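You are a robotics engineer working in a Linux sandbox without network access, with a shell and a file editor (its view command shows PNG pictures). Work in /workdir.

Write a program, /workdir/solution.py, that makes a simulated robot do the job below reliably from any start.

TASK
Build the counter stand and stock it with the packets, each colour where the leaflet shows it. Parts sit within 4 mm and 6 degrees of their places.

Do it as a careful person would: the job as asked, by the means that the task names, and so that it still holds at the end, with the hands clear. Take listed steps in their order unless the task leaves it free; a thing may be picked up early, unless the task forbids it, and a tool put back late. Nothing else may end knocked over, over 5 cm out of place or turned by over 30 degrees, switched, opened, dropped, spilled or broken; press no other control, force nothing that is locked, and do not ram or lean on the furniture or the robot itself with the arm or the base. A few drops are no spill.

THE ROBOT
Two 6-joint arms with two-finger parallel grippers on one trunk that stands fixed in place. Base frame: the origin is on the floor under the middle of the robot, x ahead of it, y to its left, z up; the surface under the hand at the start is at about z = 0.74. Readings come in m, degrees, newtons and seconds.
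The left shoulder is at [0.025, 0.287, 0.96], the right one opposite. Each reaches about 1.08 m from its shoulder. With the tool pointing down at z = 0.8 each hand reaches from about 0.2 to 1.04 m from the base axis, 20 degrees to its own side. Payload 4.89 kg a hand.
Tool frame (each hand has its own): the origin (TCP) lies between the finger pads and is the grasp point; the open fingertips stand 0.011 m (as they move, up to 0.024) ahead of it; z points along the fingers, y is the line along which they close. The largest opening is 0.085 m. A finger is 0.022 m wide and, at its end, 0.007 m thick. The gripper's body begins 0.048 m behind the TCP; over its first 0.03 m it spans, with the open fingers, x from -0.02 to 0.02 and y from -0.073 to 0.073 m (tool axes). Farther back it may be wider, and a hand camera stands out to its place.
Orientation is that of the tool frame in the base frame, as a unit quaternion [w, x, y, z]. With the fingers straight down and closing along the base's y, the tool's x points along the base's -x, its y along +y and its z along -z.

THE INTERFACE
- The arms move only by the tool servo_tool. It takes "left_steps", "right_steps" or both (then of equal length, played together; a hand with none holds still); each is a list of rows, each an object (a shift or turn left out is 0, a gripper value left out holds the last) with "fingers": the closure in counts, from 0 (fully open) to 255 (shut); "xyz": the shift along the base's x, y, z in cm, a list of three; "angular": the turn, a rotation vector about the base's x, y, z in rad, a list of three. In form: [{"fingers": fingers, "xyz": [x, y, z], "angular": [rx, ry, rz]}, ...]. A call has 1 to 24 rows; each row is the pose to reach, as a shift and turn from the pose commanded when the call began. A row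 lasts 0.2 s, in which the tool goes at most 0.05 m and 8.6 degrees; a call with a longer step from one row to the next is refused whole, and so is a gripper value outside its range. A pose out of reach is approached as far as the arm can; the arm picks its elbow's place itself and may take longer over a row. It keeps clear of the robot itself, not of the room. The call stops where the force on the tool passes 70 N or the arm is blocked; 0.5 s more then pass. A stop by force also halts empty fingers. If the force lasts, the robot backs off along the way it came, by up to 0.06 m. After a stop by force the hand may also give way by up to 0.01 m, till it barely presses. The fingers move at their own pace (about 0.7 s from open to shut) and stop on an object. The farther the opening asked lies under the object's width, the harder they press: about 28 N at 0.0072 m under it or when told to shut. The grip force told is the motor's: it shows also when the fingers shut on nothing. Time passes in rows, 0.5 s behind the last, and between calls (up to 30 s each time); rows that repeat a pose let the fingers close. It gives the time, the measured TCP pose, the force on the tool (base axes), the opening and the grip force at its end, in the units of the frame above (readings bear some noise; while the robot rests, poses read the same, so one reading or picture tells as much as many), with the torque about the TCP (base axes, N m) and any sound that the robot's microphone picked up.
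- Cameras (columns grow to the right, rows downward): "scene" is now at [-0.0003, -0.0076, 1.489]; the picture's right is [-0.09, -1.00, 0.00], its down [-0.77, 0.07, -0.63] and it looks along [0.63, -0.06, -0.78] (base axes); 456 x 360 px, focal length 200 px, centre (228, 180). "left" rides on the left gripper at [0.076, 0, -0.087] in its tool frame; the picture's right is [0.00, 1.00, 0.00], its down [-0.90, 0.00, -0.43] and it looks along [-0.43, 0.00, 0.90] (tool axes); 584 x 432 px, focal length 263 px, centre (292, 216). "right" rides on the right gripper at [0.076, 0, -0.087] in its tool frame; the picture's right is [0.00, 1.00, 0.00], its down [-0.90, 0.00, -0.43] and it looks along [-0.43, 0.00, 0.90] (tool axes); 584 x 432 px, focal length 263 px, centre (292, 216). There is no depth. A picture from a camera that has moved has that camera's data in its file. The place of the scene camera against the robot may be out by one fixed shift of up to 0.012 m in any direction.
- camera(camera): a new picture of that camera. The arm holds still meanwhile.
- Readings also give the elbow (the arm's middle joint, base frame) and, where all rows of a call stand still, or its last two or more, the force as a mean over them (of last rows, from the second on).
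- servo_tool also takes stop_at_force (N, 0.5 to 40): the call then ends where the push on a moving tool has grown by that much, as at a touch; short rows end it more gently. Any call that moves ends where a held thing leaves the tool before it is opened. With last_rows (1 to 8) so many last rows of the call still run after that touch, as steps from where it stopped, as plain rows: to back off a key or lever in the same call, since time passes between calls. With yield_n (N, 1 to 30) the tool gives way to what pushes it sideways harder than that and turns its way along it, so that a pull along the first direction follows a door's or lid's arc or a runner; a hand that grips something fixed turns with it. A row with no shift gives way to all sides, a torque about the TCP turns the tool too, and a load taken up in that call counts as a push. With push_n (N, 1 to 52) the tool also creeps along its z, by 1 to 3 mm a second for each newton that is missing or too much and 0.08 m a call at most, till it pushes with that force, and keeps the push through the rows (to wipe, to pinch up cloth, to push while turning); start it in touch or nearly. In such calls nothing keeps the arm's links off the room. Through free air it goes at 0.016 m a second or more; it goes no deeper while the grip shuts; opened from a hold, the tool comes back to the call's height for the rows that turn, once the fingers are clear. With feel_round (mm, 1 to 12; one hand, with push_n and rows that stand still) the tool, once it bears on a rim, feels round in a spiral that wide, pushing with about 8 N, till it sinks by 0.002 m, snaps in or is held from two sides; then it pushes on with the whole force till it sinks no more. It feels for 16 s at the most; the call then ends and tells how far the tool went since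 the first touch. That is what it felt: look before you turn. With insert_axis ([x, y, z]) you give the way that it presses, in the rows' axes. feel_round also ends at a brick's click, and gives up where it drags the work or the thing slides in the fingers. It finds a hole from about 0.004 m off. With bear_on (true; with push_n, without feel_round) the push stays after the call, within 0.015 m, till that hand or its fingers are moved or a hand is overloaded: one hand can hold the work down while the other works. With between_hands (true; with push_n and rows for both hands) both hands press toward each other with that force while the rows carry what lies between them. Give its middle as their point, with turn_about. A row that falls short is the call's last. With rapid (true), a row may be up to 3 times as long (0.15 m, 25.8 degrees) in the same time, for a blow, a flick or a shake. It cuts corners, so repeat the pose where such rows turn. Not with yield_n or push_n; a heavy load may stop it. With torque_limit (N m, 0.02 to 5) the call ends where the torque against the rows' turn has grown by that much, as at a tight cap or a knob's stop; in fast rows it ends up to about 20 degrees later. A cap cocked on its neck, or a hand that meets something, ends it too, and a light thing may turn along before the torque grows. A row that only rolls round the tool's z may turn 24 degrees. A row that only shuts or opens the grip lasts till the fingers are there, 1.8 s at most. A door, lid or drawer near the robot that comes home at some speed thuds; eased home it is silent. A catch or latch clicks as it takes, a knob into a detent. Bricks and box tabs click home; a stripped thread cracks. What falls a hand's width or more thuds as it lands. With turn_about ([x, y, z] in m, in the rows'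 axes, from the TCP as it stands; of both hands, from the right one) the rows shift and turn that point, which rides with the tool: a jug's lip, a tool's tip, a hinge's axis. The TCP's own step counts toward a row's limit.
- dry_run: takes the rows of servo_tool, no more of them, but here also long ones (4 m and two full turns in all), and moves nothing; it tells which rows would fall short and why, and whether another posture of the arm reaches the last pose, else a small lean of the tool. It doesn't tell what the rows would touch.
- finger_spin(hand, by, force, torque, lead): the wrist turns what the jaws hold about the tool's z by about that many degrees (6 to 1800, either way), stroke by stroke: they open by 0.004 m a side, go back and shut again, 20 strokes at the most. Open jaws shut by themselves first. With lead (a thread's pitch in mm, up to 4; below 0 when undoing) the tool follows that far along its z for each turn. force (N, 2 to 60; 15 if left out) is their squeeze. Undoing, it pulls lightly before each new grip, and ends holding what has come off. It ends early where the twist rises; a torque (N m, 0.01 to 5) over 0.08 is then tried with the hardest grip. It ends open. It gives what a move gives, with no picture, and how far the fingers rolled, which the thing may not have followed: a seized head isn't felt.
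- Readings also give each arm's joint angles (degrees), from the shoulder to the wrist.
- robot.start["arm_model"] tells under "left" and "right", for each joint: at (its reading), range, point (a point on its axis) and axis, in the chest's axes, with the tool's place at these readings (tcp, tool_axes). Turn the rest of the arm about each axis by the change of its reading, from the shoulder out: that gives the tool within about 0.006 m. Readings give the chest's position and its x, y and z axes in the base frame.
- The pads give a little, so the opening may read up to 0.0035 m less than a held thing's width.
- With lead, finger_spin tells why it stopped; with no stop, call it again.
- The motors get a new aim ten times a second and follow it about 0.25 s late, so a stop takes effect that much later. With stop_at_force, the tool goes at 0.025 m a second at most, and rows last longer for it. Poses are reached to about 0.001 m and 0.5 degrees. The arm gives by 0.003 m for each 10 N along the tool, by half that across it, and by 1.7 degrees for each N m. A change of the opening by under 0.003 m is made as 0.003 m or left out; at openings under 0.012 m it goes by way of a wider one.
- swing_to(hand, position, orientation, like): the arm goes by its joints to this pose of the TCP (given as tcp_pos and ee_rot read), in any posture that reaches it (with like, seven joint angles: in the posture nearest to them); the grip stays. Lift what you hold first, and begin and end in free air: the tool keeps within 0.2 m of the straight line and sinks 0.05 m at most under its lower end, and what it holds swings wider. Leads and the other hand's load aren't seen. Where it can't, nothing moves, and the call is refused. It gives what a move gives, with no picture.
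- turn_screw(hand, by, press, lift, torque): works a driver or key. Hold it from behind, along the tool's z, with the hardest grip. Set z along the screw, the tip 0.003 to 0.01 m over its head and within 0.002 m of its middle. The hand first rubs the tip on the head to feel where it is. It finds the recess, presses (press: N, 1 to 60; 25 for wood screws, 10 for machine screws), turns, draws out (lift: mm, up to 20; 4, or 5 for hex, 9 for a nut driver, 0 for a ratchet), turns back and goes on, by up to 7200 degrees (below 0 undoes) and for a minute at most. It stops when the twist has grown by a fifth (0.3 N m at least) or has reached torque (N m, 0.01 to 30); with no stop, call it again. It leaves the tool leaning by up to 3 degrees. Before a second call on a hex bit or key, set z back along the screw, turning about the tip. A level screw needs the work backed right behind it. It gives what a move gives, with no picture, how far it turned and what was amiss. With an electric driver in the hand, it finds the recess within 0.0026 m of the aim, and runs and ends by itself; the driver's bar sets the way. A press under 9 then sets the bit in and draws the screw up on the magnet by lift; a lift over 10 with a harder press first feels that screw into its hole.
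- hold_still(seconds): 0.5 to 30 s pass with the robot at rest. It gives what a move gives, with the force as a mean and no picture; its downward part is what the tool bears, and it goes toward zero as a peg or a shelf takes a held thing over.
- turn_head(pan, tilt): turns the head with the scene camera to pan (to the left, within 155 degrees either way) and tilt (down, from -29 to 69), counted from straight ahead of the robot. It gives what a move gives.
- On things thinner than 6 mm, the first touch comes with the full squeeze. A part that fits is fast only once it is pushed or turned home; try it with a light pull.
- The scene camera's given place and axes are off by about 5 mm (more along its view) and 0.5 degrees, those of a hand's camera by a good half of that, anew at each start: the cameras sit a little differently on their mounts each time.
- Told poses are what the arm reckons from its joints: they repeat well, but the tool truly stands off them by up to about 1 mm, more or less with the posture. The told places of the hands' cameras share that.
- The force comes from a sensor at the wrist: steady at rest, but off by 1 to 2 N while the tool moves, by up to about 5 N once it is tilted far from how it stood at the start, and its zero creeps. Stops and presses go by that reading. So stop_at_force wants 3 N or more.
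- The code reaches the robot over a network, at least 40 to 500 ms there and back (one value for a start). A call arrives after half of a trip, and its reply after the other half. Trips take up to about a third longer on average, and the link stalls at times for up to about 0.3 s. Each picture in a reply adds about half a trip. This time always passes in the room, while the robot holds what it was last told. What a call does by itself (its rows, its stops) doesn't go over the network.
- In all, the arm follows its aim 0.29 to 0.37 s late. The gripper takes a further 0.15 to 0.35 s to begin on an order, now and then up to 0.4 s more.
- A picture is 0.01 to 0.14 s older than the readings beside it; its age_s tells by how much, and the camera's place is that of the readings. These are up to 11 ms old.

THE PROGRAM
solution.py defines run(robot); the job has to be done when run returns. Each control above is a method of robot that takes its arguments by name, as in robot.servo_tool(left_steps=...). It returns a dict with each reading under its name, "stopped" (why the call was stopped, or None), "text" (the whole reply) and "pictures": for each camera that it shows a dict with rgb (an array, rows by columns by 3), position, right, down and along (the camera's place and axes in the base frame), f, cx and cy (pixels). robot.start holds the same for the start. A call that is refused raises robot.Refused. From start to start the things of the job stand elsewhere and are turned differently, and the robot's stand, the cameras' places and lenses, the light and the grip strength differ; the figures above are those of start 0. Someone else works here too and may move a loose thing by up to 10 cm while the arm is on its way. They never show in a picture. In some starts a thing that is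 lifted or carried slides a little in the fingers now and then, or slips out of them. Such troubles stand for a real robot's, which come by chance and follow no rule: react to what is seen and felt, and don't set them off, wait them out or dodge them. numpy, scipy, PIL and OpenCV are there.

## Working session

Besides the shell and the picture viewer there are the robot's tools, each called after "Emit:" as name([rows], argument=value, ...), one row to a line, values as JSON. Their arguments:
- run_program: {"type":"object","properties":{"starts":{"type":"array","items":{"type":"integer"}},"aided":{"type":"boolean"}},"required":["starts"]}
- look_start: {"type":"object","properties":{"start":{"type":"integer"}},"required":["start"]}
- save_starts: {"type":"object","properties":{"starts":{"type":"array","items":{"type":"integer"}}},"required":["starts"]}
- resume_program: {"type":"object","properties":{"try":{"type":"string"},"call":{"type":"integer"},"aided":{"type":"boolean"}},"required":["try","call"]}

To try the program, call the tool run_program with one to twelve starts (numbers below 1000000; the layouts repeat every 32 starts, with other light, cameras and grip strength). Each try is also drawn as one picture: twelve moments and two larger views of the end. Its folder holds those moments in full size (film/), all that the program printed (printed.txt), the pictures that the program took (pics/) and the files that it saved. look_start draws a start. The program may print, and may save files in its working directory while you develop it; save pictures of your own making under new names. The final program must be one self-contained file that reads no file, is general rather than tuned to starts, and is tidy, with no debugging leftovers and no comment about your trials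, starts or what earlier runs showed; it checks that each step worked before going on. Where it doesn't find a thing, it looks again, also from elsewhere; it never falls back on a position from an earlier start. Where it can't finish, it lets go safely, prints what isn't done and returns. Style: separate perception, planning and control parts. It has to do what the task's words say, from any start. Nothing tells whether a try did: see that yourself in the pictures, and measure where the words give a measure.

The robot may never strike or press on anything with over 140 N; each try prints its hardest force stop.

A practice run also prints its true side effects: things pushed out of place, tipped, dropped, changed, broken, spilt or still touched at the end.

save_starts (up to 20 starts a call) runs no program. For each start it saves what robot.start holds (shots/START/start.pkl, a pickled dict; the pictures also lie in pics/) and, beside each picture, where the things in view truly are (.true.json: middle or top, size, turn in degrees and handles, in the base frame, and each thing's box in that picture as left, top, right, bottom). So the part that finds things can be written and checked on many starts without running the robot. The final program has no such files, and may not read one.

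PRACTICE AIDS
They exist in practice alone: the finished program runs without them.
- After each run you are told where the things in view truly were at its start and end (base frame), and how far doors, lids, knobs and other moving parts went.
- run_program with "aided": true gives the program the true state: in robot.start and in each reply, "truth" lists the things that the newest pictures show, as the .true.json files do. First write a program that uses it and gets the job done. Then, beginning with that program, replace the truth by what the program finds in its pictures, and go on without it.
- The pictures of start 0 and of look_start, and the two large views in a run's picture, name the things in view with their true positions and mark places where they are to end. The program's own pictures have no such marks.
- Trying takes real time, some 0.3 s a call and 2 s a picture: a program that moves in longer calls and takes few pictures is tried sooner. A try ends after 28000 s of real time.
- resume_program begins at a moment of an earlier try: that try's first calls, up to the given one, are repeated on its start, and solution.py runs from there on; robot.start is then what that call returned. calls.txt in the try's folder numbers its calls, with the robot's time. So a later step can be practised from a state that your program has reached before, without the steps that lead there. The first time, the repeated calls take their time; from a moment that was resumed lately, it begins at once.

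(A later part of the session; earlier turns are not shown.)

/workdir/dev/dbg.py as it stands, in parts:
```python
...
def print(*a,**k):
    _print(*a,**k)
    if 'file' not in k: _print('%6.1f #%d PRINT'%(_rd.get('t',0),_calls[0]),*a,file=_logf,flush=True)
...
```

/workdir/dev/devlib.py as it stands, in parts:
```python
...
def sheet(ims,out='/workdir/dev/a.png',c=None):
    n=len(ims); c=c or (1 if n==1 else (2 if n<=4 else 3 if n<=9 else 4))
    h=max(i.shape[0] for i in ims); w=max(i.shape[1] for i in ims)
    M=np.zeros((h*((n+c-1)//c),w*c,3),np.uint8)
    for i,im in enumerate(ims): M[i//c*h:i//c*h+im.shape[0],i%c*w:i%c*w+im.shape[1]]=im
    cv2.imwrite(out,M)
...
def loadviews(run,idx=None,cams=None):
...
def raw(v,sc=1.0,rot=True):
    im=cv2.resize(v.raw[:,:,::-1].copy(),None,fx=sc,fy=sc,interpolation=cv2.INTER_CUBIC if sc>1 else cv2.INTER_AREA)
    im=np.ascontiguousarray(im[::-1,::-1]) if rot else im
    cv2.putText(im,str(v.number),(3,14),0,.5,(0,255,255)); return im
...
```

```bash
cd /workdir/dev; cat dbg.py devlib.py e0.py; cat t5.py t7.py
```

```text
# ---- development hooks
import pickle as _pk, time as _time, traceback as _tb
np.set_printoptions(precision=2,suppress=True,linewidth=200)
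_n=[0]; _calls=[0]; _logf=open('log.txt','w'); _rd={}
def log(*a): print('%6.1f #%d'%(_rd.get('t',0),_calls[0]),*a,file=_logf,flush=True)
def mmdeg(T):
    v=untwist(T); return np.r_[v[:3]*1000,np.degrees(v[3:])]
def xyzy(T): return '(%.1f %.1f %.1f yaw %.1f lean %.1f)'%(*(T[:3,3]*1000),yaw_of(T if T[2,2]>-0.01 else T@DOWN),lean_of(T if T[2,2]>-0.01 else T@DOWN))
class _Robot:
    def __init__(s,r):
        s.r=r; s.start=dict(r.start); s.last=None
        if 'arm_model' not in s.start: s.start['arm_model']=_AM
    def __getattr__(s,k):
        f=getattr(s.r,k)
        def g(**kw):
            _calls[0]+=1; s.last=f(**kw)
            if 't' in s.last: _rd['t']=s.last['t']
            return s.last
        return g
_ci=Crew.__init__
def _ci2(self,robot,scene): _ci(self,_Robot(robot),scene)
Crew.__init__=_ci2
def _bodies(scene):
    L=scene.bodies()
    names={id(b):k.name for k,b in scene.mounted.items()}
    return [dict(shape=[k for k,v in globals().items() if v is b.shape and k.isupper()] or [b.shape.blocks],pose=b.pose,parent=b.parent is not None,holder=b.holder,place=names.get(id(b)),colour=b.shape.name) for b in L]
_look=Crew.look
def _look2(self,hand):
    v=_look(self,hand); r=self.robot.last; o=self.other(hand)
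    p=dict(r['pictures'][hand.name])
    _pk.dump(dict(p=p,name=hand.name,tools=self.tools,opening=hand.opening,other=o.arm.spheres(o.pose,o.opening),error=hand.camera.error,truth=r.get('truth'),t=_rd.get('t'),bodies=_bodies(self.scene),corner=self.scene.corner),open('v%03d_%s.pkl'%(_n[0],hand.name),'wb'))
    v.number=_n[0]; v.truth=r.get('truth'); log('   view',_n[0],hand.name); _n[0]+=1
    return v
Crew.look=_look2
_play=Hand.play
def _play2(h,poses,fingers=None,**o):
    try: return _play(h,poses,fingers,**o)
    finally:
        extra=[l for l in h.readings['text'].split('\n') if not l.startswith(('t:','left_','right_','chest','head','left joints','right joints','truth'))]
        d=(h.pose[:3,3]-poses[-1][:3,3])*1000
        log(' ',h.name[0].upper(),len(poses),'f',fingers,o or '',xyzy(h.pose),'d',d,'F',np.array(h.readings[h.name+'_force']),*(['M',h.readings[h.name+'_ft_torque']] if o else []),'w %.1f'%(h.opening*1000),'g',h.readings[h.name+'_finger_force'],*extra)
Hand.play=_play2
_fit=fit; _quiet=[0]
def fit(fr,views,*a,**k):
    before={b:b.pose for b in fr}; t=_time.process_time(); _fit(fr,views,*a,**k)
    if _quiet[0]: return
    log('   fit',[getattr(v,'number','?') for v in views],'%.1fs'%(_time.process_time()-t),*[(c.name,mmdeg(c.error)) for c in k.get('cameras',())])
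    for b in [b for b in fr if len(fr)<4 or b.holder or b.parent is None or b.matched<.6 and b.seen>20 or max(abs(mmdeg(inverse(before[b])@b.pose)))>.7 or b is list(fr)[-1]]: log('      ',b.shape.name,b.holder or '',xyzy(b.pose),'by',mmdeg(inverse(before[b])@b.pose),'seen',b.seen,'m %.2f'%b.matched)
_fp=find_parts
def find_parts(shape,G,play,views,*a,**k):
    _quiet[0]+=1; t=_time.process_time()
    try: F=_fp(shape,G,play,views,*a,**k)
    finally: _quiet[0]-=1
    log('   find',shape.name,[getattr(v,'number','?') for v in views],'%.1fs'%(_time.process_time()-t),[(xyzy(b.pose),round(b.matched,2)) for b in F],'guesses',[round(float(g[0]),2) for g in G]); return F
_fw=fit_widely
def fit_widely(b,play,views,*a,**k):
    _quiet[0]+=1; t=_time.process_time(); p=b.pose
    try: _fw(b,play,views,*a,**k)
    finally: _quiet[0]-=1
    log('   wide',[getattr(v,'number','?') for v in views],'%.1fs'%(_time.process_time()-t),b.shape.name,b.holder or '',xyzy(b.pose),'by',mmdeg(inverse(p)@b.pose),'seen',b.seen,'m %.2f'%b.matched)
def _trace(cls,*names):
    for n in names:
        def w(f,n):
            def g(*a,**k):
                log(n.upper(),*[getattr(x,'name',None) or getattr(getattr(x,'shape',None),'name','') for x in a[1:]])
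                try: return f(*a,**k)
                except Exception as e: log('  !!',n,repr(e)); raise
            return g
        setattr(cls,n,w(getattr(cls,n),n))
for _c in ('Survey','Builder','Stocker'):
    if _c in globals(): _trace(globals()[_c],*[n for n,f in vars(globals()[_c]).items() if callable(f) and not isinstance(f,staticmethod) and n[0]!='_' and n not in ('seats','ways','tool_for','watch','first_of','furnish','look_out','plan','squeeze','measure','lower','let_go','confirm','choose')])
_trace(Crew,'park','withdraw')
_print=print
def print(*a,**k):
    _print(*a,**k)
    if 'file' not in k: _print('%6.1f #%d PRINT'%(_rd.get('t',0),_calls[0]),*a,file=_logf,flush=True)
_fpk=find_packets
def find_packets(shape,views,*a,**k):
    F=_fpk(shape,views,*a,**k); log('   find',shape.name,[getattr(v,'number','?') for v in views],[xyzy(b.pose) for b in F[:5]]); return F
_fy=film_yaw
def film_yaw(b,vs):
    y=_fy(b,vs); log('   film yaw',y); return y
_AM={'left': {'at': [14.87, 7.41, 0.0, 99.16, 106.62, 89.96, 14.88], 'range': [[-170.0, 170.0], [-95.0, 112.0], [0.0, 0.0], [2.0, 164.0], [-66.0, 273.0], [-170.0, 170.0], [-175.0, 175.0]], 'point': [[0.06, 0.42, 0.0], [0.0246, 0.2866, 0.0], [0.0246, 0.2866, 0.0], [0.1112, 0.3992, 0.4215], [0.4743, 0.3027, 0.3097], [0.4417, 0.18, 0.3097], [0.5385, 0.1542, 0.2098]], 'axis': [[0.0, 0.0, -1.0], [0.2566, 0.9665, 0.0], [0.0, 0.0, 0.0], [0.2566, 0.9665, 0.0], [-0.2566, -0.9665, 0.0], [0.9665, -0.2566, 0.001], [-0.0008, 0.0009, 1.0]], 'slides': [False, False, False, False, False, False, False], 'tcp': [0.5386, 0.1541, 0.0677], 'tool_axes': [[-1.0, -0.0001, -0.0008], [-0.0001, 1.0, -0.0009], [0.0008, -0.0009, -1.0]]}, 'right': {'at': [-13.54, 0.81, 0.0, 98.01, 98.82, 89.99, -13.55], 'range': [[-170.0, 170.0], [-95.0, 112.0], [0.0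, 0.0], [2.0, 164.0], [-66.0, 273.0], [-170.0, 170.0], [-175.0, 175.0]], 'point': [[0.06, -0.42, 0.0], [0.0923, -0.2858, 0.0], [0.0923, -0.2858, 0.0], [0.0675, -0.4146, 0.425], [0.4441, -0.5053, 0.3648], [0.4738, -0.3818, 0.3648], [0.571, -0.4052, 0.2648]], 'axis': [[0.0, 0.0, 1.0], [0.2341, 0.9722, 0.0], [0.0, 0.0, 0.0], [0.2341, 0.9722, 0.0], [-0.2341, -0.9722, 0.0], [-0.9722, 0.2341, 0.0], [0.0, 0.0002, -1.0]], 'slides': [False, False, False, False, False, False, False], 'tcp': [0.571, -0.4051, 0.1228], 'tool_axes': [[-1.0, -0.0002, 0.0], [-0.0002, 1.0, 0.0002], [0.0, 0.0002, -1.0]]}}
_cs=Survey.check_stand
def _cs2(self):
    _cs(self); log('   STAND',*['%s %d/%.2f %s;'%(p.name,b.seen,b.matched,mmdeg(inverse(p.seat_like(b.pose))@b.pose).round(1).tolist()) for p,b in self.scene.mounted.items()])
Survey.check_stand=_cs2
import pickle,glob,sys,os,json,time
_src=''.join(open(f).read() for f in sorted(glob.glob('/workdir/dev/p[0-9]_*.py')))
open('/tmp/allsrc.py','w').write(_src)
exec(compile(_src,'/tmp/allsrc.py','exec'))
np.set_printoptions(precision=2,suppress=True,linewidth=170)
M0=shift(0.0763,0,-0.0866); M0[:3,:3]=Rotation.from_matrix([[0,-0.90264,-0.4304],[1,0,0],[0,-0.4304,0.90264]]).as_matrix()
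def mmdeg(T):
    v=untwist(T); return np.r_[v[:3]*1000,np.degrees(v[3:])]
def oldview(f,cam):
    d=pickle.load(open(f,'rb')); v=View(cam,d); return View(cam,d,v.told@inverse(MOUNT),0.0852)
def draw(view,bodies,sc=2.0,rot=True,crop=None,mask=True):
    im=np.clip(view.image,0,255).astype(np.uint8)[:,:,::-1].copy()
    if mask:
        c,_=cv2.findContours(view.free,cv2.RETR_LIST,cv2.CHAIN_APPROX_NONE); cv2.drawContours(im,c,-1,(255,120,0),1)
    im=cv2.resize(im,None,fx=sc,fy=sc,interpolation=cv2.INTER_CUBIC)
    for b in bodies:
        if b.shape.tint is None: continue
        m=match_edges(b,view,bodies,2)
        if m is None: continue
        e,_=edge_errors(m,b,view); px=view.project(apply(b.pose_with(view.tools),m.points))
        for p,ee,w in zip(px,e,m.weights):
            cv2.circle(im,tuple(np.round(((p+0.5)*sc-0.5)*16).astype(int)),12,(0,255,0) if abs(ee)<1.2 and w>.15 else (255,0,255),-1,cv2.LINE_AA,4)
    if crop is not None:
        c=((view.project(np.array(crop[0]))+.5)*sc).astype(int); h=int(crop[1]*sc)
        im=cv2.copyMakeBorder(im,h,h,h,h,0)[max(c[1],0):max(c[1],0)+2*h,max(c[0],0):max(c[0],0)+2*h]
    return np.ascontiguousarray(im[::-1,::-1]) if rot else im
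def sheet(ims,out='/workdir/dev/a.png',c=None):
    n=len(ims); c=c or (1 if n==1 else (2 if n<=4 else 3 if n<=9 else 4))
    h=max(i.shape[0] for i in ims); w=max(i.shape[1] for i in ims)
    M=np.zeros((h*((n+c-1)//c),w*c,3),np.uint8)
    for i,im in enumerate(ims): M[i//c*h:i//c*h+im.shape[0],i%c*w:i%c*w+im.shape[1]]=im
    cv2.imwrite(out,M)
def ortho(view,T,x0,x1,y0,y1,sc=4,grid=10):
    """picture rectified on the plane z=0 of T, mm; right=+x, up=+y"""
    xs=np.arange(x0,x1,1/sc); ys=np.arange(y1,y0,-1/sc); X,Y=np.meshgrid(xs,ys)
    P=np.stack([X,Y,0*X],-1)*MM
    im=np.clip(view.sample(view.project(apply(T,P))),0,255).astype(np.uint8)[:,:,::-1].copy()
    for x in range(int(np.ceil(x0/grid))*grid,int(x1),grid):
        u=int((x-x0)*sc); cv2.line(im,(u,0),(u,8),(0,255,255),1)
        if x%(2*grid)==0: cv2.putText(im,str(x),(u-10,20),0,0.35,(0,255,255))
        for y in range(int(np.ceil(y0/grid))*grid,int(y1),grid): cv2.circle(im,(u,int((y1-y)*sc)),1,(255,255,0),-1)
    for y in range(int(np.ceil(y0/grid))*grid,int(y1),grid):
        if y%(2*grid)==0: cv2.putText(im,str(y),(2,int((y1-y)*sc)+4),0,0.35,(0,255,255))
    return im
def edge_report(body,views,others=(),sways=None,reach=3,minn=8):
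    """3D offset of each straight model edge"""
    acc={}
    for v in views:
        m=match_edges(body,v,list(others)+[body],reach)
        if m is None: continue
        e,J=edge_errors(m,body,v); jb=J[body]
        cr=body.shape.creases
        for p,ee,j,w in zip(m.points,e,jb,m.weights):
            if w<.3: continue
            d=np.abs(cr[:,0]-p).sum(1) if len(cr) else np.array([1]); k=d.argmin()
            if d[k]>1e-7: continue
            t=cr[k,1]; ax=np.abs(t).argmax()
            if np.abs(t[ax])<0.99999: continue
            o=[i for i in range(3) if i!=ax]
            acc.setdefault(('xyz'[o[0]],round(p[o[0]]*1000,1),'xyz'[o[1]],round(p[o[1]]*1000,1)),[]).append((j[o[0]]*MM,j[o[1]]*MM,-ee))
    for k in sorted(acc):
        A=np.array(acc[k])
        if len(A)<minn: continue
        w=np.ones(len(A))
        for it in range(6):
            N=A[:,:2].T@(A[:,:2]*w[:,None])+np.eye(2)*0.3; s=np.linalg.solve(N,A[:,:2].T@(A[:,2]*w)); w=1/(1+((A[:,:2]@s-A[:,2])/.5)**2)
        sd=np.sqrt(np.diag(np.linalg.inv(N)))*.5
        print('%s=%6.1f -> %7.2f (%.2f)  %s=%6.1f -> %7.2f (%.2f) n=%d'%(k[0],k[1],k[1]+s[0],sd[0],k[2],k[3],k[3]+s[1],sd[1],len(A)))
def loadviews(run,idx=None,cams=None):
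    d=glob.glob('/workdir/runs/%03d_*'%run)[0] if isinstance(run,int) else (run if '/' in run else '/workdir/runs/%s_start%s'%tuple(run.split(':')))
    cams=cams or {'left':Camera('left'),'right':Camera('right')}; out={}
    for f in sorted(glob.glob(d+'/v[0-9][0-9][0-9]_*.pkl')):
        i=int(os.path.basename(f)[1:4])
        if idx is not None and i not in idx: continue
        q=pickle.load(open(f,'rb')); v=View(cams[q['name']],q['p'],q.get('tools') or {q['name']:q['tool']},q['opening'],q.get('other',())); v.truth=q['truth']; v.number=i; v.raw=q['p']['rgb']; v.error=q['error']; v.q=q; out[i]=v
        cams[q['name']].error=q['error']
    return out,cams
def bodies_at(v):
    out=[]
    for d in v.q['bodies']:
        sh=d['shape'][0]; sh=globals()[sh] if isinstance(sh,str) else {p.name:p for p in PACKETS}.get(d.get('colour')) or Shape('x',solids=sh)
        b=Body(sh,d['pose'],out[0] if d['parent'] else None,d['holder']); b.place=d['place']; b.colour=d.get('colour'); out.append(b)
    return out
def raw(v,sc=1.0,rot=True):
    im=cv2.resize(v.raw[:,:,::-1].copy(),None,fx=sc,fy=sc,interpolation=cv2.INTER_CUBIC if sc>1 else cv2.INTER_AREA)
    im=np.ascontiguousarray(im[::-1,::-1]) if rot else im
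    cv2.putText(im,str(v.number),(3,14),0,.5,(0,255,255)); return im
def truth_bodies(things):
    out={k:[] for k in ('base','side','shelf','post','header','packet')}
    for t in {(t['name'],tuple(t['centre'])):t for t in things}.values():
        n=t['name']; c=t['centre']; z=t.get('foot_top_z',[0.744])[0]
        if n=='stand base': out.setdefault('base',[]).append(Body(BASE,upright(c[0],c[1],0.74,t['yaw']+90)))
        if n=='stepped side': out.setdefault('side',[]).append(Body(SIDE,upright(c[0],c[1],z,t['yaw']+90)))
        if n=='pocket shelf': out.setdefault('shelf',[]).append(Body(SHELF,upright(c[0],c[1],z,t['yaw']+90)))
        if n=='sign post': out.setdefault('post',[]).append(Body(POST,upright(c[0],c[1],z,0)))
        if n=='header sign': out.setdefault('header',[]).append(Body(HEADER,upright(c[0],c[1],z,t['yaw']+90)))
        if n=='shop packet': out.setdefault('packet',[]).append(t)
    return out
def start_truth(s):
    return [t for c in ('scene','left','right') for t in json.load(open(f'/workdir/shots/{s%32}/pics/000_{c}.true.json'))['things']]

exec(open('/workdir/dev/devlib.py').read())
class FakeRobot:
    def __init__(s,n): s.start=pickle.load(open(f'/workdir/shots/{n}/start.pkl','rb'))
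def world(s):
    T=truth_bodies(start_truth(s)); scene=Scene(); crew=Crew(FakeRobot(s),scene); sv=Survey(crew)
    h=T['header'][0]; scene.corner=h.pose[:2,3]+[-.575,-.312]; scene.base=T['base'][0]
    for k in ('shelf','side','header','post'): scene.loose+=sorted(T[k],key=lambda b:b.pose[1,3])
    sv.furnish([Body(ROOM,shift(*scene.corner,TABLE)),Body(TRUNK,shift())])
    for t in T['packet']:
        b=Body(PACKETS[0],upright(*t['centre'][:2],t['centre'][2]-.009,wrap(t['yaw']+90,90))); b.t=t; scene.loose.append(b)
    return scene,crew,sv
def desc(m):
    t=m.grasp.tool; return '%s h%.0f t%.0f c%.0f'%('L' if m.arm.shoulder[1]>0 else 'R',yaw_of(t@DOWN),lean_of(t@DOWN),m.grasp.cost)
if __name__=='__main__':
  for s in map(int,sys.argv[1:]):
    scene,crew,sv=world(s); B=Builder(crew,sv); t0=time.time(); o=''
    for place in ASSEMBLY:
        bs=[b for b in scene.loose if b.shape is place.shape]
        if not bs: continue
        body=bs[0]
        m=B.plan(body,place)
        if m is None:
            o+=' NO '+place.name
            B.take=lambda b,m:print('take',desc(m)); B.set_down=lambda r:print('down',r[:3,3],yaw_of(r),lean_of(r))
            B.relay(body,place)
        scene.mount(place,body,place.pose)
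    t1=time.time()
    S=Stocker(crew,sv); S.examine=lambda b:None
    P=pockets([[PACKETS[0]]*3]*3)
    for b,place in zip([b for b in scene.loose],P):
        m=S.plan(b,place); o+=' | '+(desc(m) if m else 'NONE %s %s'%(place.name,b.t))
    print(s,'%.1f %.1f'%(t1-t0,time.time()-t1),o,flush=True)
exec(open('/workdir/dev/devlib.py').read())
for d in sys.argv[1:]:
    V,cams=loadviews(d,range(11)); views=list(V.values()); corner=views[0].q['corner']; area=np.array([corner+.03,corner+TABLE_SIZE-.03])
    T=truth_bodies([t for v in views for t in (v.truth or [])]); known=[]; o=d; t=time.time()
    for sh,n,fl in ((BASE,1,TABLE),(SHELF,2,TRAY_FLOOR),(SIDE,2,TRAY_FLOOR),(HEADER,1,TRAY_FLOOR),(POST,2,TRAY_FLOOR)):
        vs=views[:5] if sh is BASE else views
        if sh is BASE:
            E={k:c.error for k,c in cams.items()}
            for c in cams.values(): c.error=np.eye(4)
        F=find_parts(sh,upright_guesses(sh,vs,fl,area,4+3*n),sigmas(5,5,2,1,1,4),vs,n,known); known+=F
        if sh is BASE:
            for k,c in cams.items(): c.error=E[k]
        o+=' | '+sh.name[:4]+('' if len(F)==n else ' MISSING')
        for b in F:
            tb=min(T[sh.name],key=lambda x:np.linalg.norm(x.centre-b.centre)) if T[sh.name] else b
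            o+=' %.0f/%.0f/%.2f'%(np.linalg.norm(tb.centre-b.centre)*1000,abs(wrap(yaw_of(b.pose)-yaw_of(tb.pose),90 if sh is SHELF else sh.period or 1e-3)),b.matched)+('F' if b.pose[2,2]<0 else '')
    print(o,'%.0fs'%(time.time()-t),flush=True)
```

View /workdir/dev/a.png

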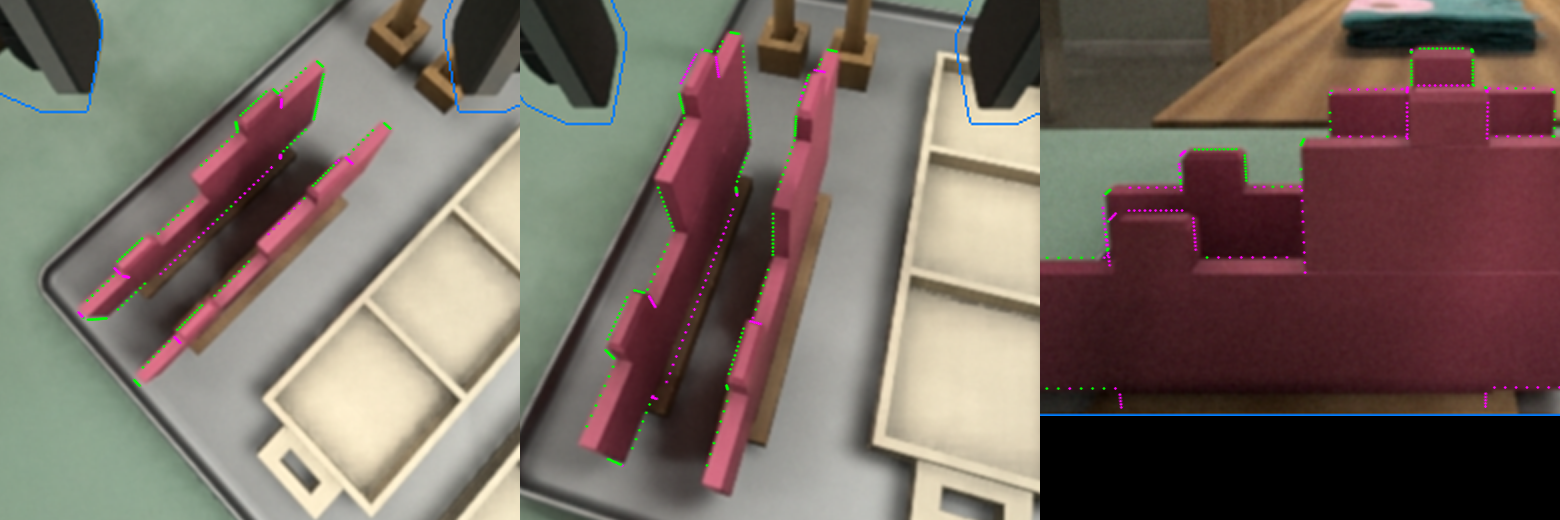

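```bash
cd /workdir/runs; for s in 74 75 76 77 78 79 80 81; do echo == $s; grep -h PRINT 018_start$s/log.txt | cut -c1-150 | uniq -f 2 -c | head -14; done
```

```text
== 74
      1  506.7 #293 PRINT white packet at the middle left: the white packet is not where it was
      1  533.2 #307 PRINT white packet at the middle left: the fingers can't get at the white packet
      1  712.4 #420 PRINT green packet at the front centre: the fingers met something at the green packet
      9  765.5 #450 PRINT pink packet at the front right: no clear way for the left hand
      1  930.2 #548 PRINT Not done: pink packet at the front right
== 75
      1  502.3 #267 PRINT green packet at the back right: the green packet is not where it was
      1  568.0 #304 PRINT white packet at the middle left: the white packet is not where it was
      1  787.3 #438 PRINT pink packet at the front right: the fingers missed the pink packet
      1  809.5 #450 PRINT pink packet at the front right: the fingers met something at the pink packet
      7  819.1 #456 PRINT pink packet at the front right: the fingers can't get at the pink packet
      1  953.8 #529 PRINT Not done: pink packet at the front right
== 76
      1  451.1 #244 PRINT white packet at the back centre: the white packet is not where it was
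      1  481.7 #258 PRINT white packet at the back centre: the fingers can't get at the white packet
      1  492.0 #264 PRINT white packet at the back centre: the white packet is not where it was
      1  829.1 #465 PRINT The stand is built and stocked.
== 77
      2   77.3 #33 PRINT right side: the side is not where it was
      1  527.4 #286 PRINT white packet at the back centre: the white packet is not where it was
      1  607.0 #331 PRINT white packet at the back centre: it does not sit right
      1  679.5 #372 PRINT white packet at the back centre: it met something above its pocket
      1  829.3 #461 PRINT white packet at the middle right: the white packet is not where it was
      2 1002.2 #569 PRINT white packet at the back centre: the fingers can't get at the white packet
      1 1025.4 #583 PRINT white packet at the back centre: the white packet is not where it was
      1 1049.8 #597 PRINT white packet at the back centre: the fingers can't get at the white packet
      2 1062.8 #605 PRINT white packet at the back centre: the white packet is not where it was
      1 1174.2 #656 PRINT Not done: white packet at the back centre
== 78
      9   74.8 #33 PRINT right side: the side is not where it was
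      1  381.1 #185 PRINT Not done: right side, left side, lower shelf, upper shelf, right post, left post, header, packets
== 79
      1  443.2 #238 PRINT white packet at the back centre: the white packet is not where it was
      1  528.8 #286 PRINT white packet at the back centre: it does not sit right
      1  601.0 #324 PRINT white packet at the back centre: it met something above its pocket
      1  750.5 #412 PRINT white packet at the middle right: the white packet is not where it was
      1  821.1 #452 PRINT pink packet at the front left: the pink packet is not where it was
      2  905.0 #498 PRINT green packet at the front centre: the fingers missed the green packet
      3  976.4 #541 PRINT pink packet at the front right: no clear way for the left hand
      3 1010.6 #563 PRINT white packet at the back centre: the fingers can't get at the white packet
      3 1048.7 #583 PRINT pink packet at the front right: no clear way for the left hand
      3 1087.3 #606 PRINT white packet at the back centre: the fingers can't get at the white packet
      3 1128.4 #626 PRINT pink packet at the front right: no clear way for the left hand
      1 1228.8 #676 PRINT Not done: white packet at the back centre, pink packet at the front right
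== 80
      1  523.5 #293 PRINT white packet at the middle left: the white packet is not where it was
      1  623.7 #356 PRINT white packet at the middle right: the white packet is not where it was
      1  685.8 #392 PRINT pink packet at the front left: the pink packet is not where it was
      1  700.0 #397 PRINT pink packet at the front left: the right hand fell short by 118 mm
      1  707.4 #403 PRINT pink packet at the front left: the fingers can't get at the pink packet
      3  749.4 #431 PRINT pink packet at the front right: the fingers can't get at the pink packet
      3  771.1 #449 PRINT pink packet at the front left: the fingers can't get at the pink packet
      3  789.2 #467 PRINT pink packet at the front right: the fingers can't get at the pink packet
      3  807.2 #485 PRINT pink packet at the front left: the fingers can't get at the pink packet
      3  825.4 #503 PRINT pink packet at the front right: the fingers can't get at the pink packet
      1  916.3 #549 PRINT Not done: pink packet at the front left, pink packet at the front right
== 81
      1  128.4 #65 PRINT right side: it missed its seat
      1  505.1 #274 PRINT white packet at the back centre: the white packet is not where it was
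      1  614.8 #333 PRINT white packet at the middle left: the white packet is not where it was
      3  659.7 #355 PRINT white packet at the middle left: the fingers missed the white packet
      1  913.5 #507 PRINT white packet at the middle left: the white packet slipped out of the right hand
      1 1025.5 #562 PRINT The stand is built and stocked.
```

```bash
cd /workdir/runs; ls 018_start80 | grep -v pkl; grep -n "find .* packet" 018_start80/log.txt | cut -c1-330 | head -8; sed -n '/^ 677\.\|^ 67[0-9]\./,/^ 708\./p' 018_start80/log.txt | cut -c1-260 | head -60
```

```text
calls.txt
film
film.png
log.txt
pics
printed.txt
solution.py
58:  44.1 #24    find green packet [0, 1, 2, 3, 4, 5, 6, 7, 8, 9, 10] ['(681.0 -552.0 743.7 yaw 0.0 lean 0.0)', '(691.0 -476.0 743.7 yaw 0.0 lean 0.0)', '(681.0 -382.0 743.7 yaw 0.0 lean 0.0)']
59:  44.1 #24    find white packet [0, 1, 2, 3, 4, 5, 6, 7, 8, 9, 10] ['(595.0 -552.0 743.7 yaw 0.0 lean 0.0)', '(595.0 -550.0 743.7 yaw 0.0 lean 0.0)', '(595.0 -468.0 743.7 yaw 0.0 lean 0.0)', '(595.0 -466.0 743.7 yaw 0.0 lean 0.0)', '(595.0 -384.0 743.7 yaw 0.0 lean 0.0)']
60:  44.1 #24    find pink packet [0, 1, 2, 3, 4, 5, 6, 7, 8, 9, 10] ['(319.0 -540.0 743.7 yaw 0.0 lean 0.0)', '(321.0 -540.0 743.7 yaw 0.0 lean 0.0)', '(429.0 -458.0 743.7 yaw 0.0 lean 0.0)', '(515.0 -412.0 743.7 yaw 0.0 lean 0.0)']
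445: 417.0 #220    find green packet [74, 75] ['(682.0 -549.0 737.7 yaw 0.0 lean 0.0)', '(680.0 -551.0 743.7 yaw 0.0 lean 0.0)', '(680.0 -549.0 743.7 yaw 0.0 lean 0.0)', '(678.0 -551.0 746.7 yaw 0.0 lean 0.0)', '(678.0 -549.0 746.7 yaw 0.0 lean 0.0)']
509: 459.5 #246    find white packet [84, 85] ['(598.0 -463.0 737.7 yaw 0.0 lean 0.0)', '(600.0 -467.0 737.7 yaw 0.0 lean 0.0)', '(600.0 -465.0 737.7 yaw 0.0 lean 0.0)', '(600.0 -463.0 737.7 yaw 0.0 lean 0.0)', '(602.0 -469.0 737.7 yaw 0.0 lean 0.0)']
560: 490.2 #268    find green packet [92, 93] ['(692.0 -475.0 737.7 yaw 0.0 lean 0.0)', '(690.0 -475.0 740.7 yaw 0.0 lean 0.0)', '(692.0 -475.0 740.7 yaw 0.0 lean 0.0)', '(688.0 -475.0 743.7 yaw 0.0 lean 0.0)', '(690.0 -477.0 743.7 yaw 0.0 lean 0.0)']
621: 523.5 #293    find white packet [102, 103] []
646: 544.8 #303    find white packet [104, 105, 106, 107] ['(594.0 -378.0 742.0 yaw 0.0 lean 0.0)', '(594.0 -376.0 742.0 yaw 0.0 lean 0.0)', '(594.0 -374.0 742.0 yaw 0.0 lean 0.0)', '(594.0 -372.0 742.0 yaw 0.0 lean 0.0)', '(596.0 -380.0 742.0 yaw 0.0 lean 0.0)']
 671.7 #380   L 20 f 0  (519.4 -115.2 982.3 yaw -59.8 lean 38.2) d [-1.22  0.51 -0.5 ] F [-0.7  0.3 -1.1] w 84.9 g 0.1
 671.7 #381    view 137 right
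 671.7 #382    view 138 left
 671.7 #382    wide [137, 138] 0.6s white packet right (0.5 -0.1 20.1 yaw -0.0 lean 0.0) by [-0.23  0.09  0.41 -0.   -0.    0.  ] seen 71 m 0.59
 671.7 #382    fit [137, 138] 0.4s
 671.7 #382        white packet right (0.4 -0.1 20.4 yaw -0.0 lean 0.0) by [ 0.17 -0.01 -0.23 -0.   -0.    0.  ] seen 70 m 0.59
 671.7 #382        base  (604.9 -154.6 741.9 yaw 0.3 lean 0.1) by [-0.07  0.14 -0.15  0.01 -0.02  0.09] seen 545 m 0.88
 671.7 #382        pink packet  (-14.4 0.9 53.7 yaw 0.0 lean 0.0) by [-0.1   0.02  0.12 -0.   -0.    0.  ] seen 104 m 1.00
 674.5 #383   R 2 f None  (589.0 -224.5 845.3 yaw -0.1 lean 0.6) d [-0.75 -0.09 -0.69] F [ 0.2 -0.1  0.2] w 57.3 g 23.1
 674.5 #383 SET_IN  
 677.1 #384   R 9 f None {'stop_at_force': 3.5} (588.9 -224.7 826.2 yaw -0.1 lean 0.6) d [-0.85 -0.29 -0.79] F [ 0.6 -0.5  0.4] M [0.05, 0.09, 0.0] w 57.3 g 22.8
 677.1 #384 LEAVE white packet at the middle right
 678.5 #385   R 1 f 45  (588.9 -224.7 826.3 yaw 0.5 lean 0.6) d [-0.85 -0.29 -0.69] F [ 0.3 -0.2  0. ] w 70.8 g 0.0
 679.9 #386   R 3 f None  (588.9 -224.0 857.2 yaw 0.5 lean 0.6) d [-0.85  0.35 -1.13] F [ 1.7 -0.7  0. ] w 70.8 g 0.1
 679.9 #387    view 139 right
 679.9 #388    view 140 left
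 679.9 #388    fit [139, 140] 0.3s
 679.9 #388        base  (605.0 -154.7 741.9 yaw 0.3 lean 0.1) by [ 0.03 -0.07 -0.01  0.02 -0.05 -0.03] seen 606 m 0.88
 679.9 #388        white packet  (-17.3 -67.0 54.1 yaw -0.0 lean 0.0) by [-1.25  3.03  1.47 -0.    0.   -0.  ] seen 92 m 0.99
 679.9 #388 FILL pink packet at the front left
 679.9 #388 FILL pink packet at the front left
 679.9 #388 FETCH pink packet at the front left
 679.9 #388 EXAMINE pink packet
 684.2 #389   R 12 f 0  (359.2 -539.7 829.8 yaw -0.1 lean 12.1) d [-0.74  0.3  -1.14] F [ 0.1 -0.9 -0.5] w 85.1 g 0.0
 684.2 #390    view 141 right
 685.8 #391   R 2 f 0  (365.8 -539.9 826.1 yaw 0.0 lean 16.8) d [-0.85  0.1  -0.98] F [-0.4 -0.5  0. ] w 85.1 g 0.0
 685.8 #392    view 142 right
 685.8 #392    find pink packet [141, 142] []
 685.8 #392   !! examine Setback('the pink packet is not where it was')
 685.8 #392   !! fetch Setback('the pink packet is not where it was')
 685.8 #392   !! fill Setback('the pink packet is not where it was')
 685.8 #392   !! fill Setback('the pink packet is not where it was')
 685.8 #392 PRINT pink packet at the front left: the pink packet is not where it was
 685.8 #392 RECOVER
 685.8 #392 PARK left
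 690.9 #393   L 20 f None  (439.1 560.6 1039.5 yaw 0.2 lean 0.3) d [-0.9  0.6 -0.5] F [-0.1 -0.2 -0.8] w 84.9 g 0.1
 690.9 #393 WITHDRAW right
 692.3 #394   R 3 f None  (365.1 -539.4 845.6 yaw -0.1 lean 16.9) d [-0.9  0.5 -0.5] F [ 0.1 -1.  -0.4] w 85.1 g 0.1
 692.3 #394 FILL pink packet at the front left
 692.3 #394 FILL pink packet at the front left
 692.3 #394 FETCH pink packet at the front left
 692.3 #394 SEEK pink packet
 692.3 #394 SEEK pink packet
 696.4 #395   R 16 f 0  (293.3 -447.7 998.9 yaw -75.1 lean 18.2) d [-0.93 -0.13 -0.83] F [0.5 0.4 0.2] w 85.1 g 0.0
 696.4 #396    view 143 right
 700.0 #397   R 21 f 0  (275.3 -502.1 1123.7 yaw -30.8 lean 12.3) d [ 12.38  37.9  110.69] F [-0.2 -0.4  0.1] w 85.1 g 0.0 right hand out of reach, approached as far as the arm can: row 12 (row 12: the arm would meet the robot's body; short by 0.011 m and 8.0 
 700.0 #397   !! seek Setback('the right hand fell short by 118 mm')
 700.0 #397   !! seek Setback('the right hand fell short by 118 mm')
 700.0 #397   !! fetch Setback('the right hand fell short by 118 mm')
 700.0 #397   !! fill Setback('the right hand fell short by 118 mm')
 700.0 #397   !! fill Setback('the right hand fell short by 118 mm')
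 700.0 #397 PRINT pink packet at the front left: the right hand fell short by 118 mm
 700.0 #397 RECOVER
 700.0 #397 PARK left
 701.2 #398   L 2 f None  (439.0 560.4 1039.5 yaw 0.2 lean 0.3) d [-1.   0.4 -0.5] F [-0.1 -0.6 -0.6] w 84.9 g 0.1
 701.2 #398 WITHDRAW right
 702.8 #399   R 4 f None  (275.3 -501.6 1143.7 yaw -30.9 lean 12.3) d [0.  0.4 0. ] F [0.1 0.3 0.2] w 85.1 g 0.0
 702.8 #399 FILL pink packet at the front left
 702.8 #399 FILL pink packet at the front left
 702.8 #399 FETCH pink packet at the front left
```

```bash
cd /workdir/dev; cat > t.py <<'E'
exec(open('/workdir/dev/devlib.py').read())
V,c=loadviews('018:80',[2,3,141,142])
sheet([raw(v,1.2) for v in V.values()])
for v in V.values():
    print(v.number,[(t['name'],t.get('colour'),t['centre'],t['yaw']) for t in v.truth if 'packet' in t['name']])
print(V[2].truth[0].keys(), {t['name'] for v in V.values() for t in v.truth})
E
python3 t.py; grep -n "out of reach" ../runs/018_start80/log.txt | cut -c1-700
```

```text
2 [('shop packet', None, [0.429, -0.459, 0.75], -72.0), ('shop packet', None, [0.679, -0.379, 0.753], -90.0), ('shop packet', None, [0.597, -0.549, 0.753], -95.0), ('shop packet', None, [0.515, -0.411, 0.753], 101.0), ('shop packet', None, [0.597, -0.464, 0.753], -85.0), ('shop packet', None, [0.679, -0.549, 0.753], -95.0), ('shop packet', None, [0.597, -0.379, 0.753], -90.0), ('shop packet', None, [0.689, -0.475, 0.753], 89.0)]
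3 [('shop packet', None, [0.429, -0.459, 0.75], -72.0), ('shop packet', None, [0.679, -0.379, 0.753], -90.0), ('shop packet', None, [0.321, -0.54, 0.749], -136.0), ('shop packet', None, [0.597, -0.549, 0.753], -95.0), ('shop packet', None, [0.515, -0.411, 0.753], 101.0), ('shop packet', None, [0.597, -0.464, 0.753], -85.0), ('shop packet', None, [0.679, -0.549, 0.753], -95.0), ('shop packet', None, [0.597, -0.379, 0.753], -90.0)]
141 [('shop packet', None, [0.59, -0.153, 0.802], -87.0), ('shop packet', None, [0.679, -0.379, 0.753], -90.0), ('shop packet', None, [0.321, -0.54, 0.749], -136.0), ('shop packet', None, [0.588, -0.221, 0.802], -89.0), ('shop packet', None, [0.515, -0.411, 0.753], 101.0), ('shop packet', None, [0.668, -0.157, 0.837], -93.0), ('shop packet', None, [0.667, -0.086, 0.837], -90.0), ('shop packet', None, [0.587, -0.081, 0.802], -90.0)]
142 [('shop packet', None, [0.59, -0.153, 0.802], -87.0), ('shop packet', None, [0.679, -0.379, 0.753], -90.0), ('shop packet', None, [0.321, -0.54, 0.749], -136.0), ('shop packet', None, [0.588, -0.221, 0.802], -89.0), ('shop packet', None, [0.515, -0.411, 0.753], 101.0), ('shop packet', None, [0.668, -0.157, 0.837], -93.0), ('shop packet', None, [0.667, -0.086, 0.837], -90.0), ('shop packet', None, [0.587, -0.081, 0.802], -90.0)]
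dict_keys(['name', 'centre', 'size', 'yaw', 'tilt', 'foot_top_z']) {'header sign', 'sign post', 'stepped side', 'stand base', 'pocket shelf', 'shop packet'}
875: 700.0 #397   R 21 f 0  (275.3 -502.1 1123.7 yaw -30.8 lean 12.3) d [ 12.38  37.9  110.69] F [-0.2 -0.4  0.1] w 85.1 g 0.0 right hand out of reach, approached as far as the arm can: row 12 (row 12: the arm would meet the robot's body; short by 0.011 m and 8.0 degrees)
```

View /workdir/dev/a.png

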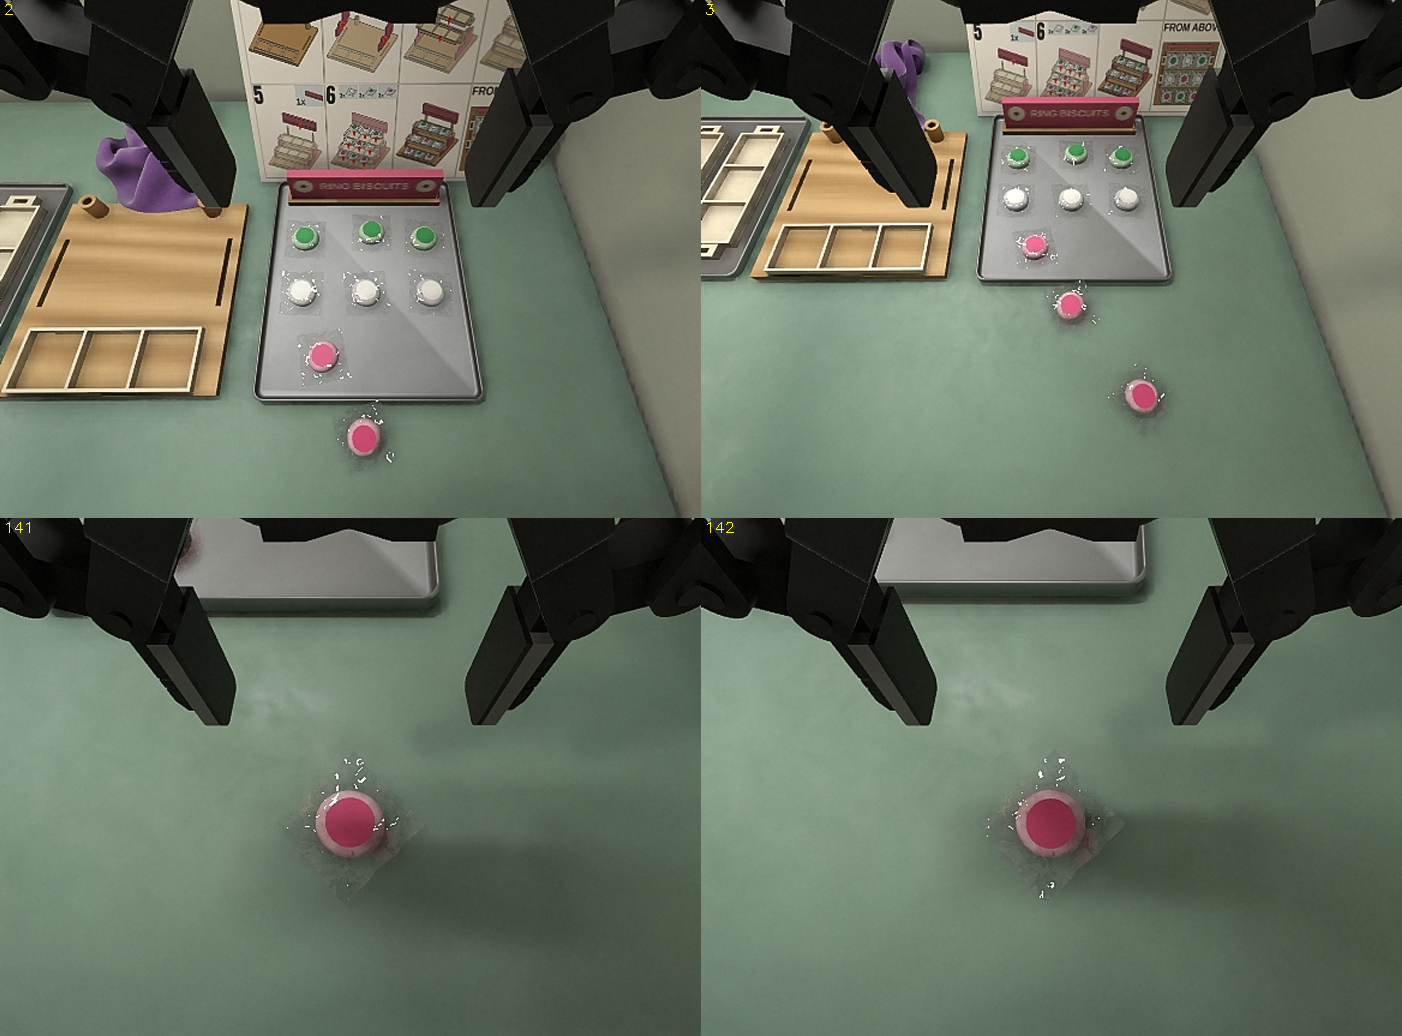

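```bash
cd /workdir/runs; show(){ awk -v a=$2 -v b=$3 '$1+0>=a && $1+0<=b' 018_start$1/log.txt | grep -v '!!\|FILL\|  view' | cut -c1-${4:-210}; }; show 80 702 750 | grep -v " L 2\| R 4\| R 3" | head -50
```

```text
 702.8 #399 FETCH pink packet at the front left
 702.8 #399 EXAMINE pink packet
 705.9 #400   R 11 f 0  (361.7 -538.9 831.2 yaw -0.2 lean 12.1) d [-0.24  1.1   0.26] F [-0.3 -0.5  0.8] w 85.1 g 0.1
 707.4 #402   R 2 f 0  (368.7 -539.7 827.6 yaw -0.2 lean 17.1) d [0.05 0.3  0.52] F [ 0.  -0.9  0.3] w 85.1 g 0.0
 707.4 #403    find pink packet [144, 145] ['(320.0 -541.0 737.7 yaw 0.0 lean 0.0)', '(320.0 -539.0 737.7 yaw 0.0 lean 0.0)', '(322.0 -541.0 737.7 yaw 0.0 lean 0.0)', '(322.0 -539.0 737.7 yaw 0.0 lean 0.0)', '(
 707.4 #403    fit [144, 145] 0.0s
 707.4 #403        pink packet  (321.1 -539.8 741.4 yaw 0.0 lean 0.0) by [ 1.14  1.22  3.69 -0.    0.    0.  ] seen 104 m 1.00
 707.4 #403    film yaw 42.0
 707.4 #403 RELAY pink packet pink packet at the front left
 707.4 #403 PRINT pink packet at the front left: the fingers can't get at the pink packet
 707.4 #403 RECOVER
 707.4 #403 PARK left
 709.0 #404 WITHDRAW right
 710.6 #405 FETCH green packet at the front centre
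 710.6 #405 EXAMINE green packet
 713.7 #406   R 11 f 0  (676.6 -381.5 840.2 yaw -0.3 lean 17.7) d [-0.48  0.5  -0.66] F [ 0.6 -1.2  0.3] w 85.1 g 0.0
 716.2 #408   R 7 f 0  (727.9 -381.5 827.5 yaw -0.2 lean 17.0) d [-0.75  0.5   0.42] F [-1.  -1.6  0.4] w 85.1 g 0.1
 716.2 #409    find green packet [146, 147] ['(680.0 -381.0 740.7 yaw 0.0 lean 0.0)', '(680.0 -379.0 740.7 yaw 0.0 lean 0.0)', '(680.0 -381.0 743.7 yaw 0.0 lean 0.0)', '(680.0 -379.0 743.7 yaw 0.0 lean 0.0)', '
 716.2 #409    fit [146, 147] 0.0s
 716.2 #409        green packet  (679.5 -379.8 745.0 yaw -0.0 lean 0.0) by [-0.48  1.17  4.34  0.   -0.   -0.  ] seen 104 m 1.00
 716.2 #409    film yaw -1.0
 716.2 #409 TAKE green packet 
 718.2 #411    fit [148] 0.0s
 718.2 #411        green packet  (680.1 -379.6 745.0 yaw -1.0 lean 0.0) by [ 0.56  0.22  0.01  0.   -0.    0.  ] seen 52 m 1.00
 718.2 #411    film yaw 0.0
 719.8 #412   R 2 f None  (680.2 -379.4 799.1 yaw -0.1 lean 0.1) d [0.12 0.23 0.17] F [ 0.8 -0.6  1.2] w 64.4 g 0.1
 722.2 #413   R 8 f None {'stop_at_force': 5} (679.7 -379.2 766.9 yaw -0.1 lean 0.0) d [-0.38  0.43  0.  ] F [-0.6 -0.6  0.6] M [0.06, -0.11, 0.0] w 64.4 g 0.0
 723.6 #414   R 1 f 99  (679.8 -379.2 767.2 yaw -0.1 lean 0.0) d [-0.28  0.43  0.3 ] F [-0.4 -0.7  0.3] w 57.3 g 22.8
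 725.6 #415   R 6 f None  (679.9 -379.1 807.2 yaw -0.1 lean 0.0) d [-0.18  0.53  0.3 ] F [ 0.2 -0.6 -0.2] w 57.3 g 23.4
 725.6 #415 LINE_UP  
 725.6 #415 LINE_UP  
 725.6 #416    wide [149] 0.0s green packet right (0.9 -0.3 19.7 yaw -0.0 lean 0.0) by [-0.86 -0.28  2.17  0.   -0.    0.  ] seen 52 m 1.00
 725.6 #416    fit [149] 0.1s
 725.6 #416        green packet right (0.8 -0.3 19.7 yaw 0.0 lean 0.0) by [ 0.03 -0.01 -0.03  0.   -0.   -0.  ] seen 52 m 1.00
 725.6 #416        base  (604.8 -154.4 742.1 yaw 0.3 lean 0.1) by [-0.2   0.25  0.24 -0.02  0.   -0.01] seen 83 m 0.65
 725.6 #416        white packet  (-17.3 -67.0 54.1 yaw -0.0 lean 0.0) by [0. 0. 0. 0. 0. 0.] seen 0 m 0.00
 729.7 #417   R 14 f None  (511.4 -154.4 816.7 yaw 0.3 lean 0.3) d [-0.19  0.1   0.24] F [-0.4  0.3  0. ] w 57.3 g 22.8
 735.7 #419   L 19 f 0  (441.2 -45.3 943.6 yaw -59.8 lean 38.3) d [-1.51  0.45 -0.51] F [-0.5  0.  -0.9] w 84.9 g 0.1
 735.7 #421    wide [150, 151] 0.0s green packet right (0.6 -0.3 20.0 yaw 0.0 lean 0.0) by [ 0.27  0.03 -0.27  0.   -0.   -0.  ] seen 67 m 1.00
 735.7 #421    fit [150, 151] 0.3s
 735.7 #421        green packet right (0.7 -0.3 19.8 yaw 0.0 lean 0.0) by [-0.13 -0.01  0.18  0.    0.    0.  ] seen 69 m 1.00
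 735.7 #421        base  (605.2 -154.6 742.1 yaw 0.3 lean 0.2) by [ 0.44 -0.19  0.02 -0.   -0.09  0.03] seen 1027 m 0.72
 735.7 #421        white packet  (-17.3 -67.0 54.1 yaw -0.0 lean 0.0) by [0. 0. 0. 0. 0. 0.] seen 0 m 0.00
 737.9 #422   R 2 f None  (511.4 -154.5 805.7 yaw 0.3 lean 0.3) d [-0.41  0.24  0.37] F [ 0.  -0.6 -0.1] w 57.3 g 22.9
 737.9 #422 SET_IN  
 740.5 #423   R 9 f None {'stop_at_force': 3.5} (511.2 -154.8 786.5 yaw 0.3 lean 0.3) d [-0.61 -0.06  0.17] F [ 0.5 -0.9  0.4] M [0.11, 0.05, 0.01] w 57.3 g 22.6
 740.5 #423 LEAVE green packet at the front centre
 741.9 #424   R 1 f 63  (511.5 -154.8 786.6 yaw 0.3 lean 0.3) d [-0.31 -0.06  0.27] F [ 1.2 -0.8  0.5] w 64.9 g 0.1
 743.5 #427    fit [152, 153] 0.3s
 743.5 #427        base  (605.3 -154.7 742.1 yaw 0.2 lean 0.2) by [ 0.09 -0.1   0.01 -0.03 -0.03 -0.07] seen 1085 m 0.79
```

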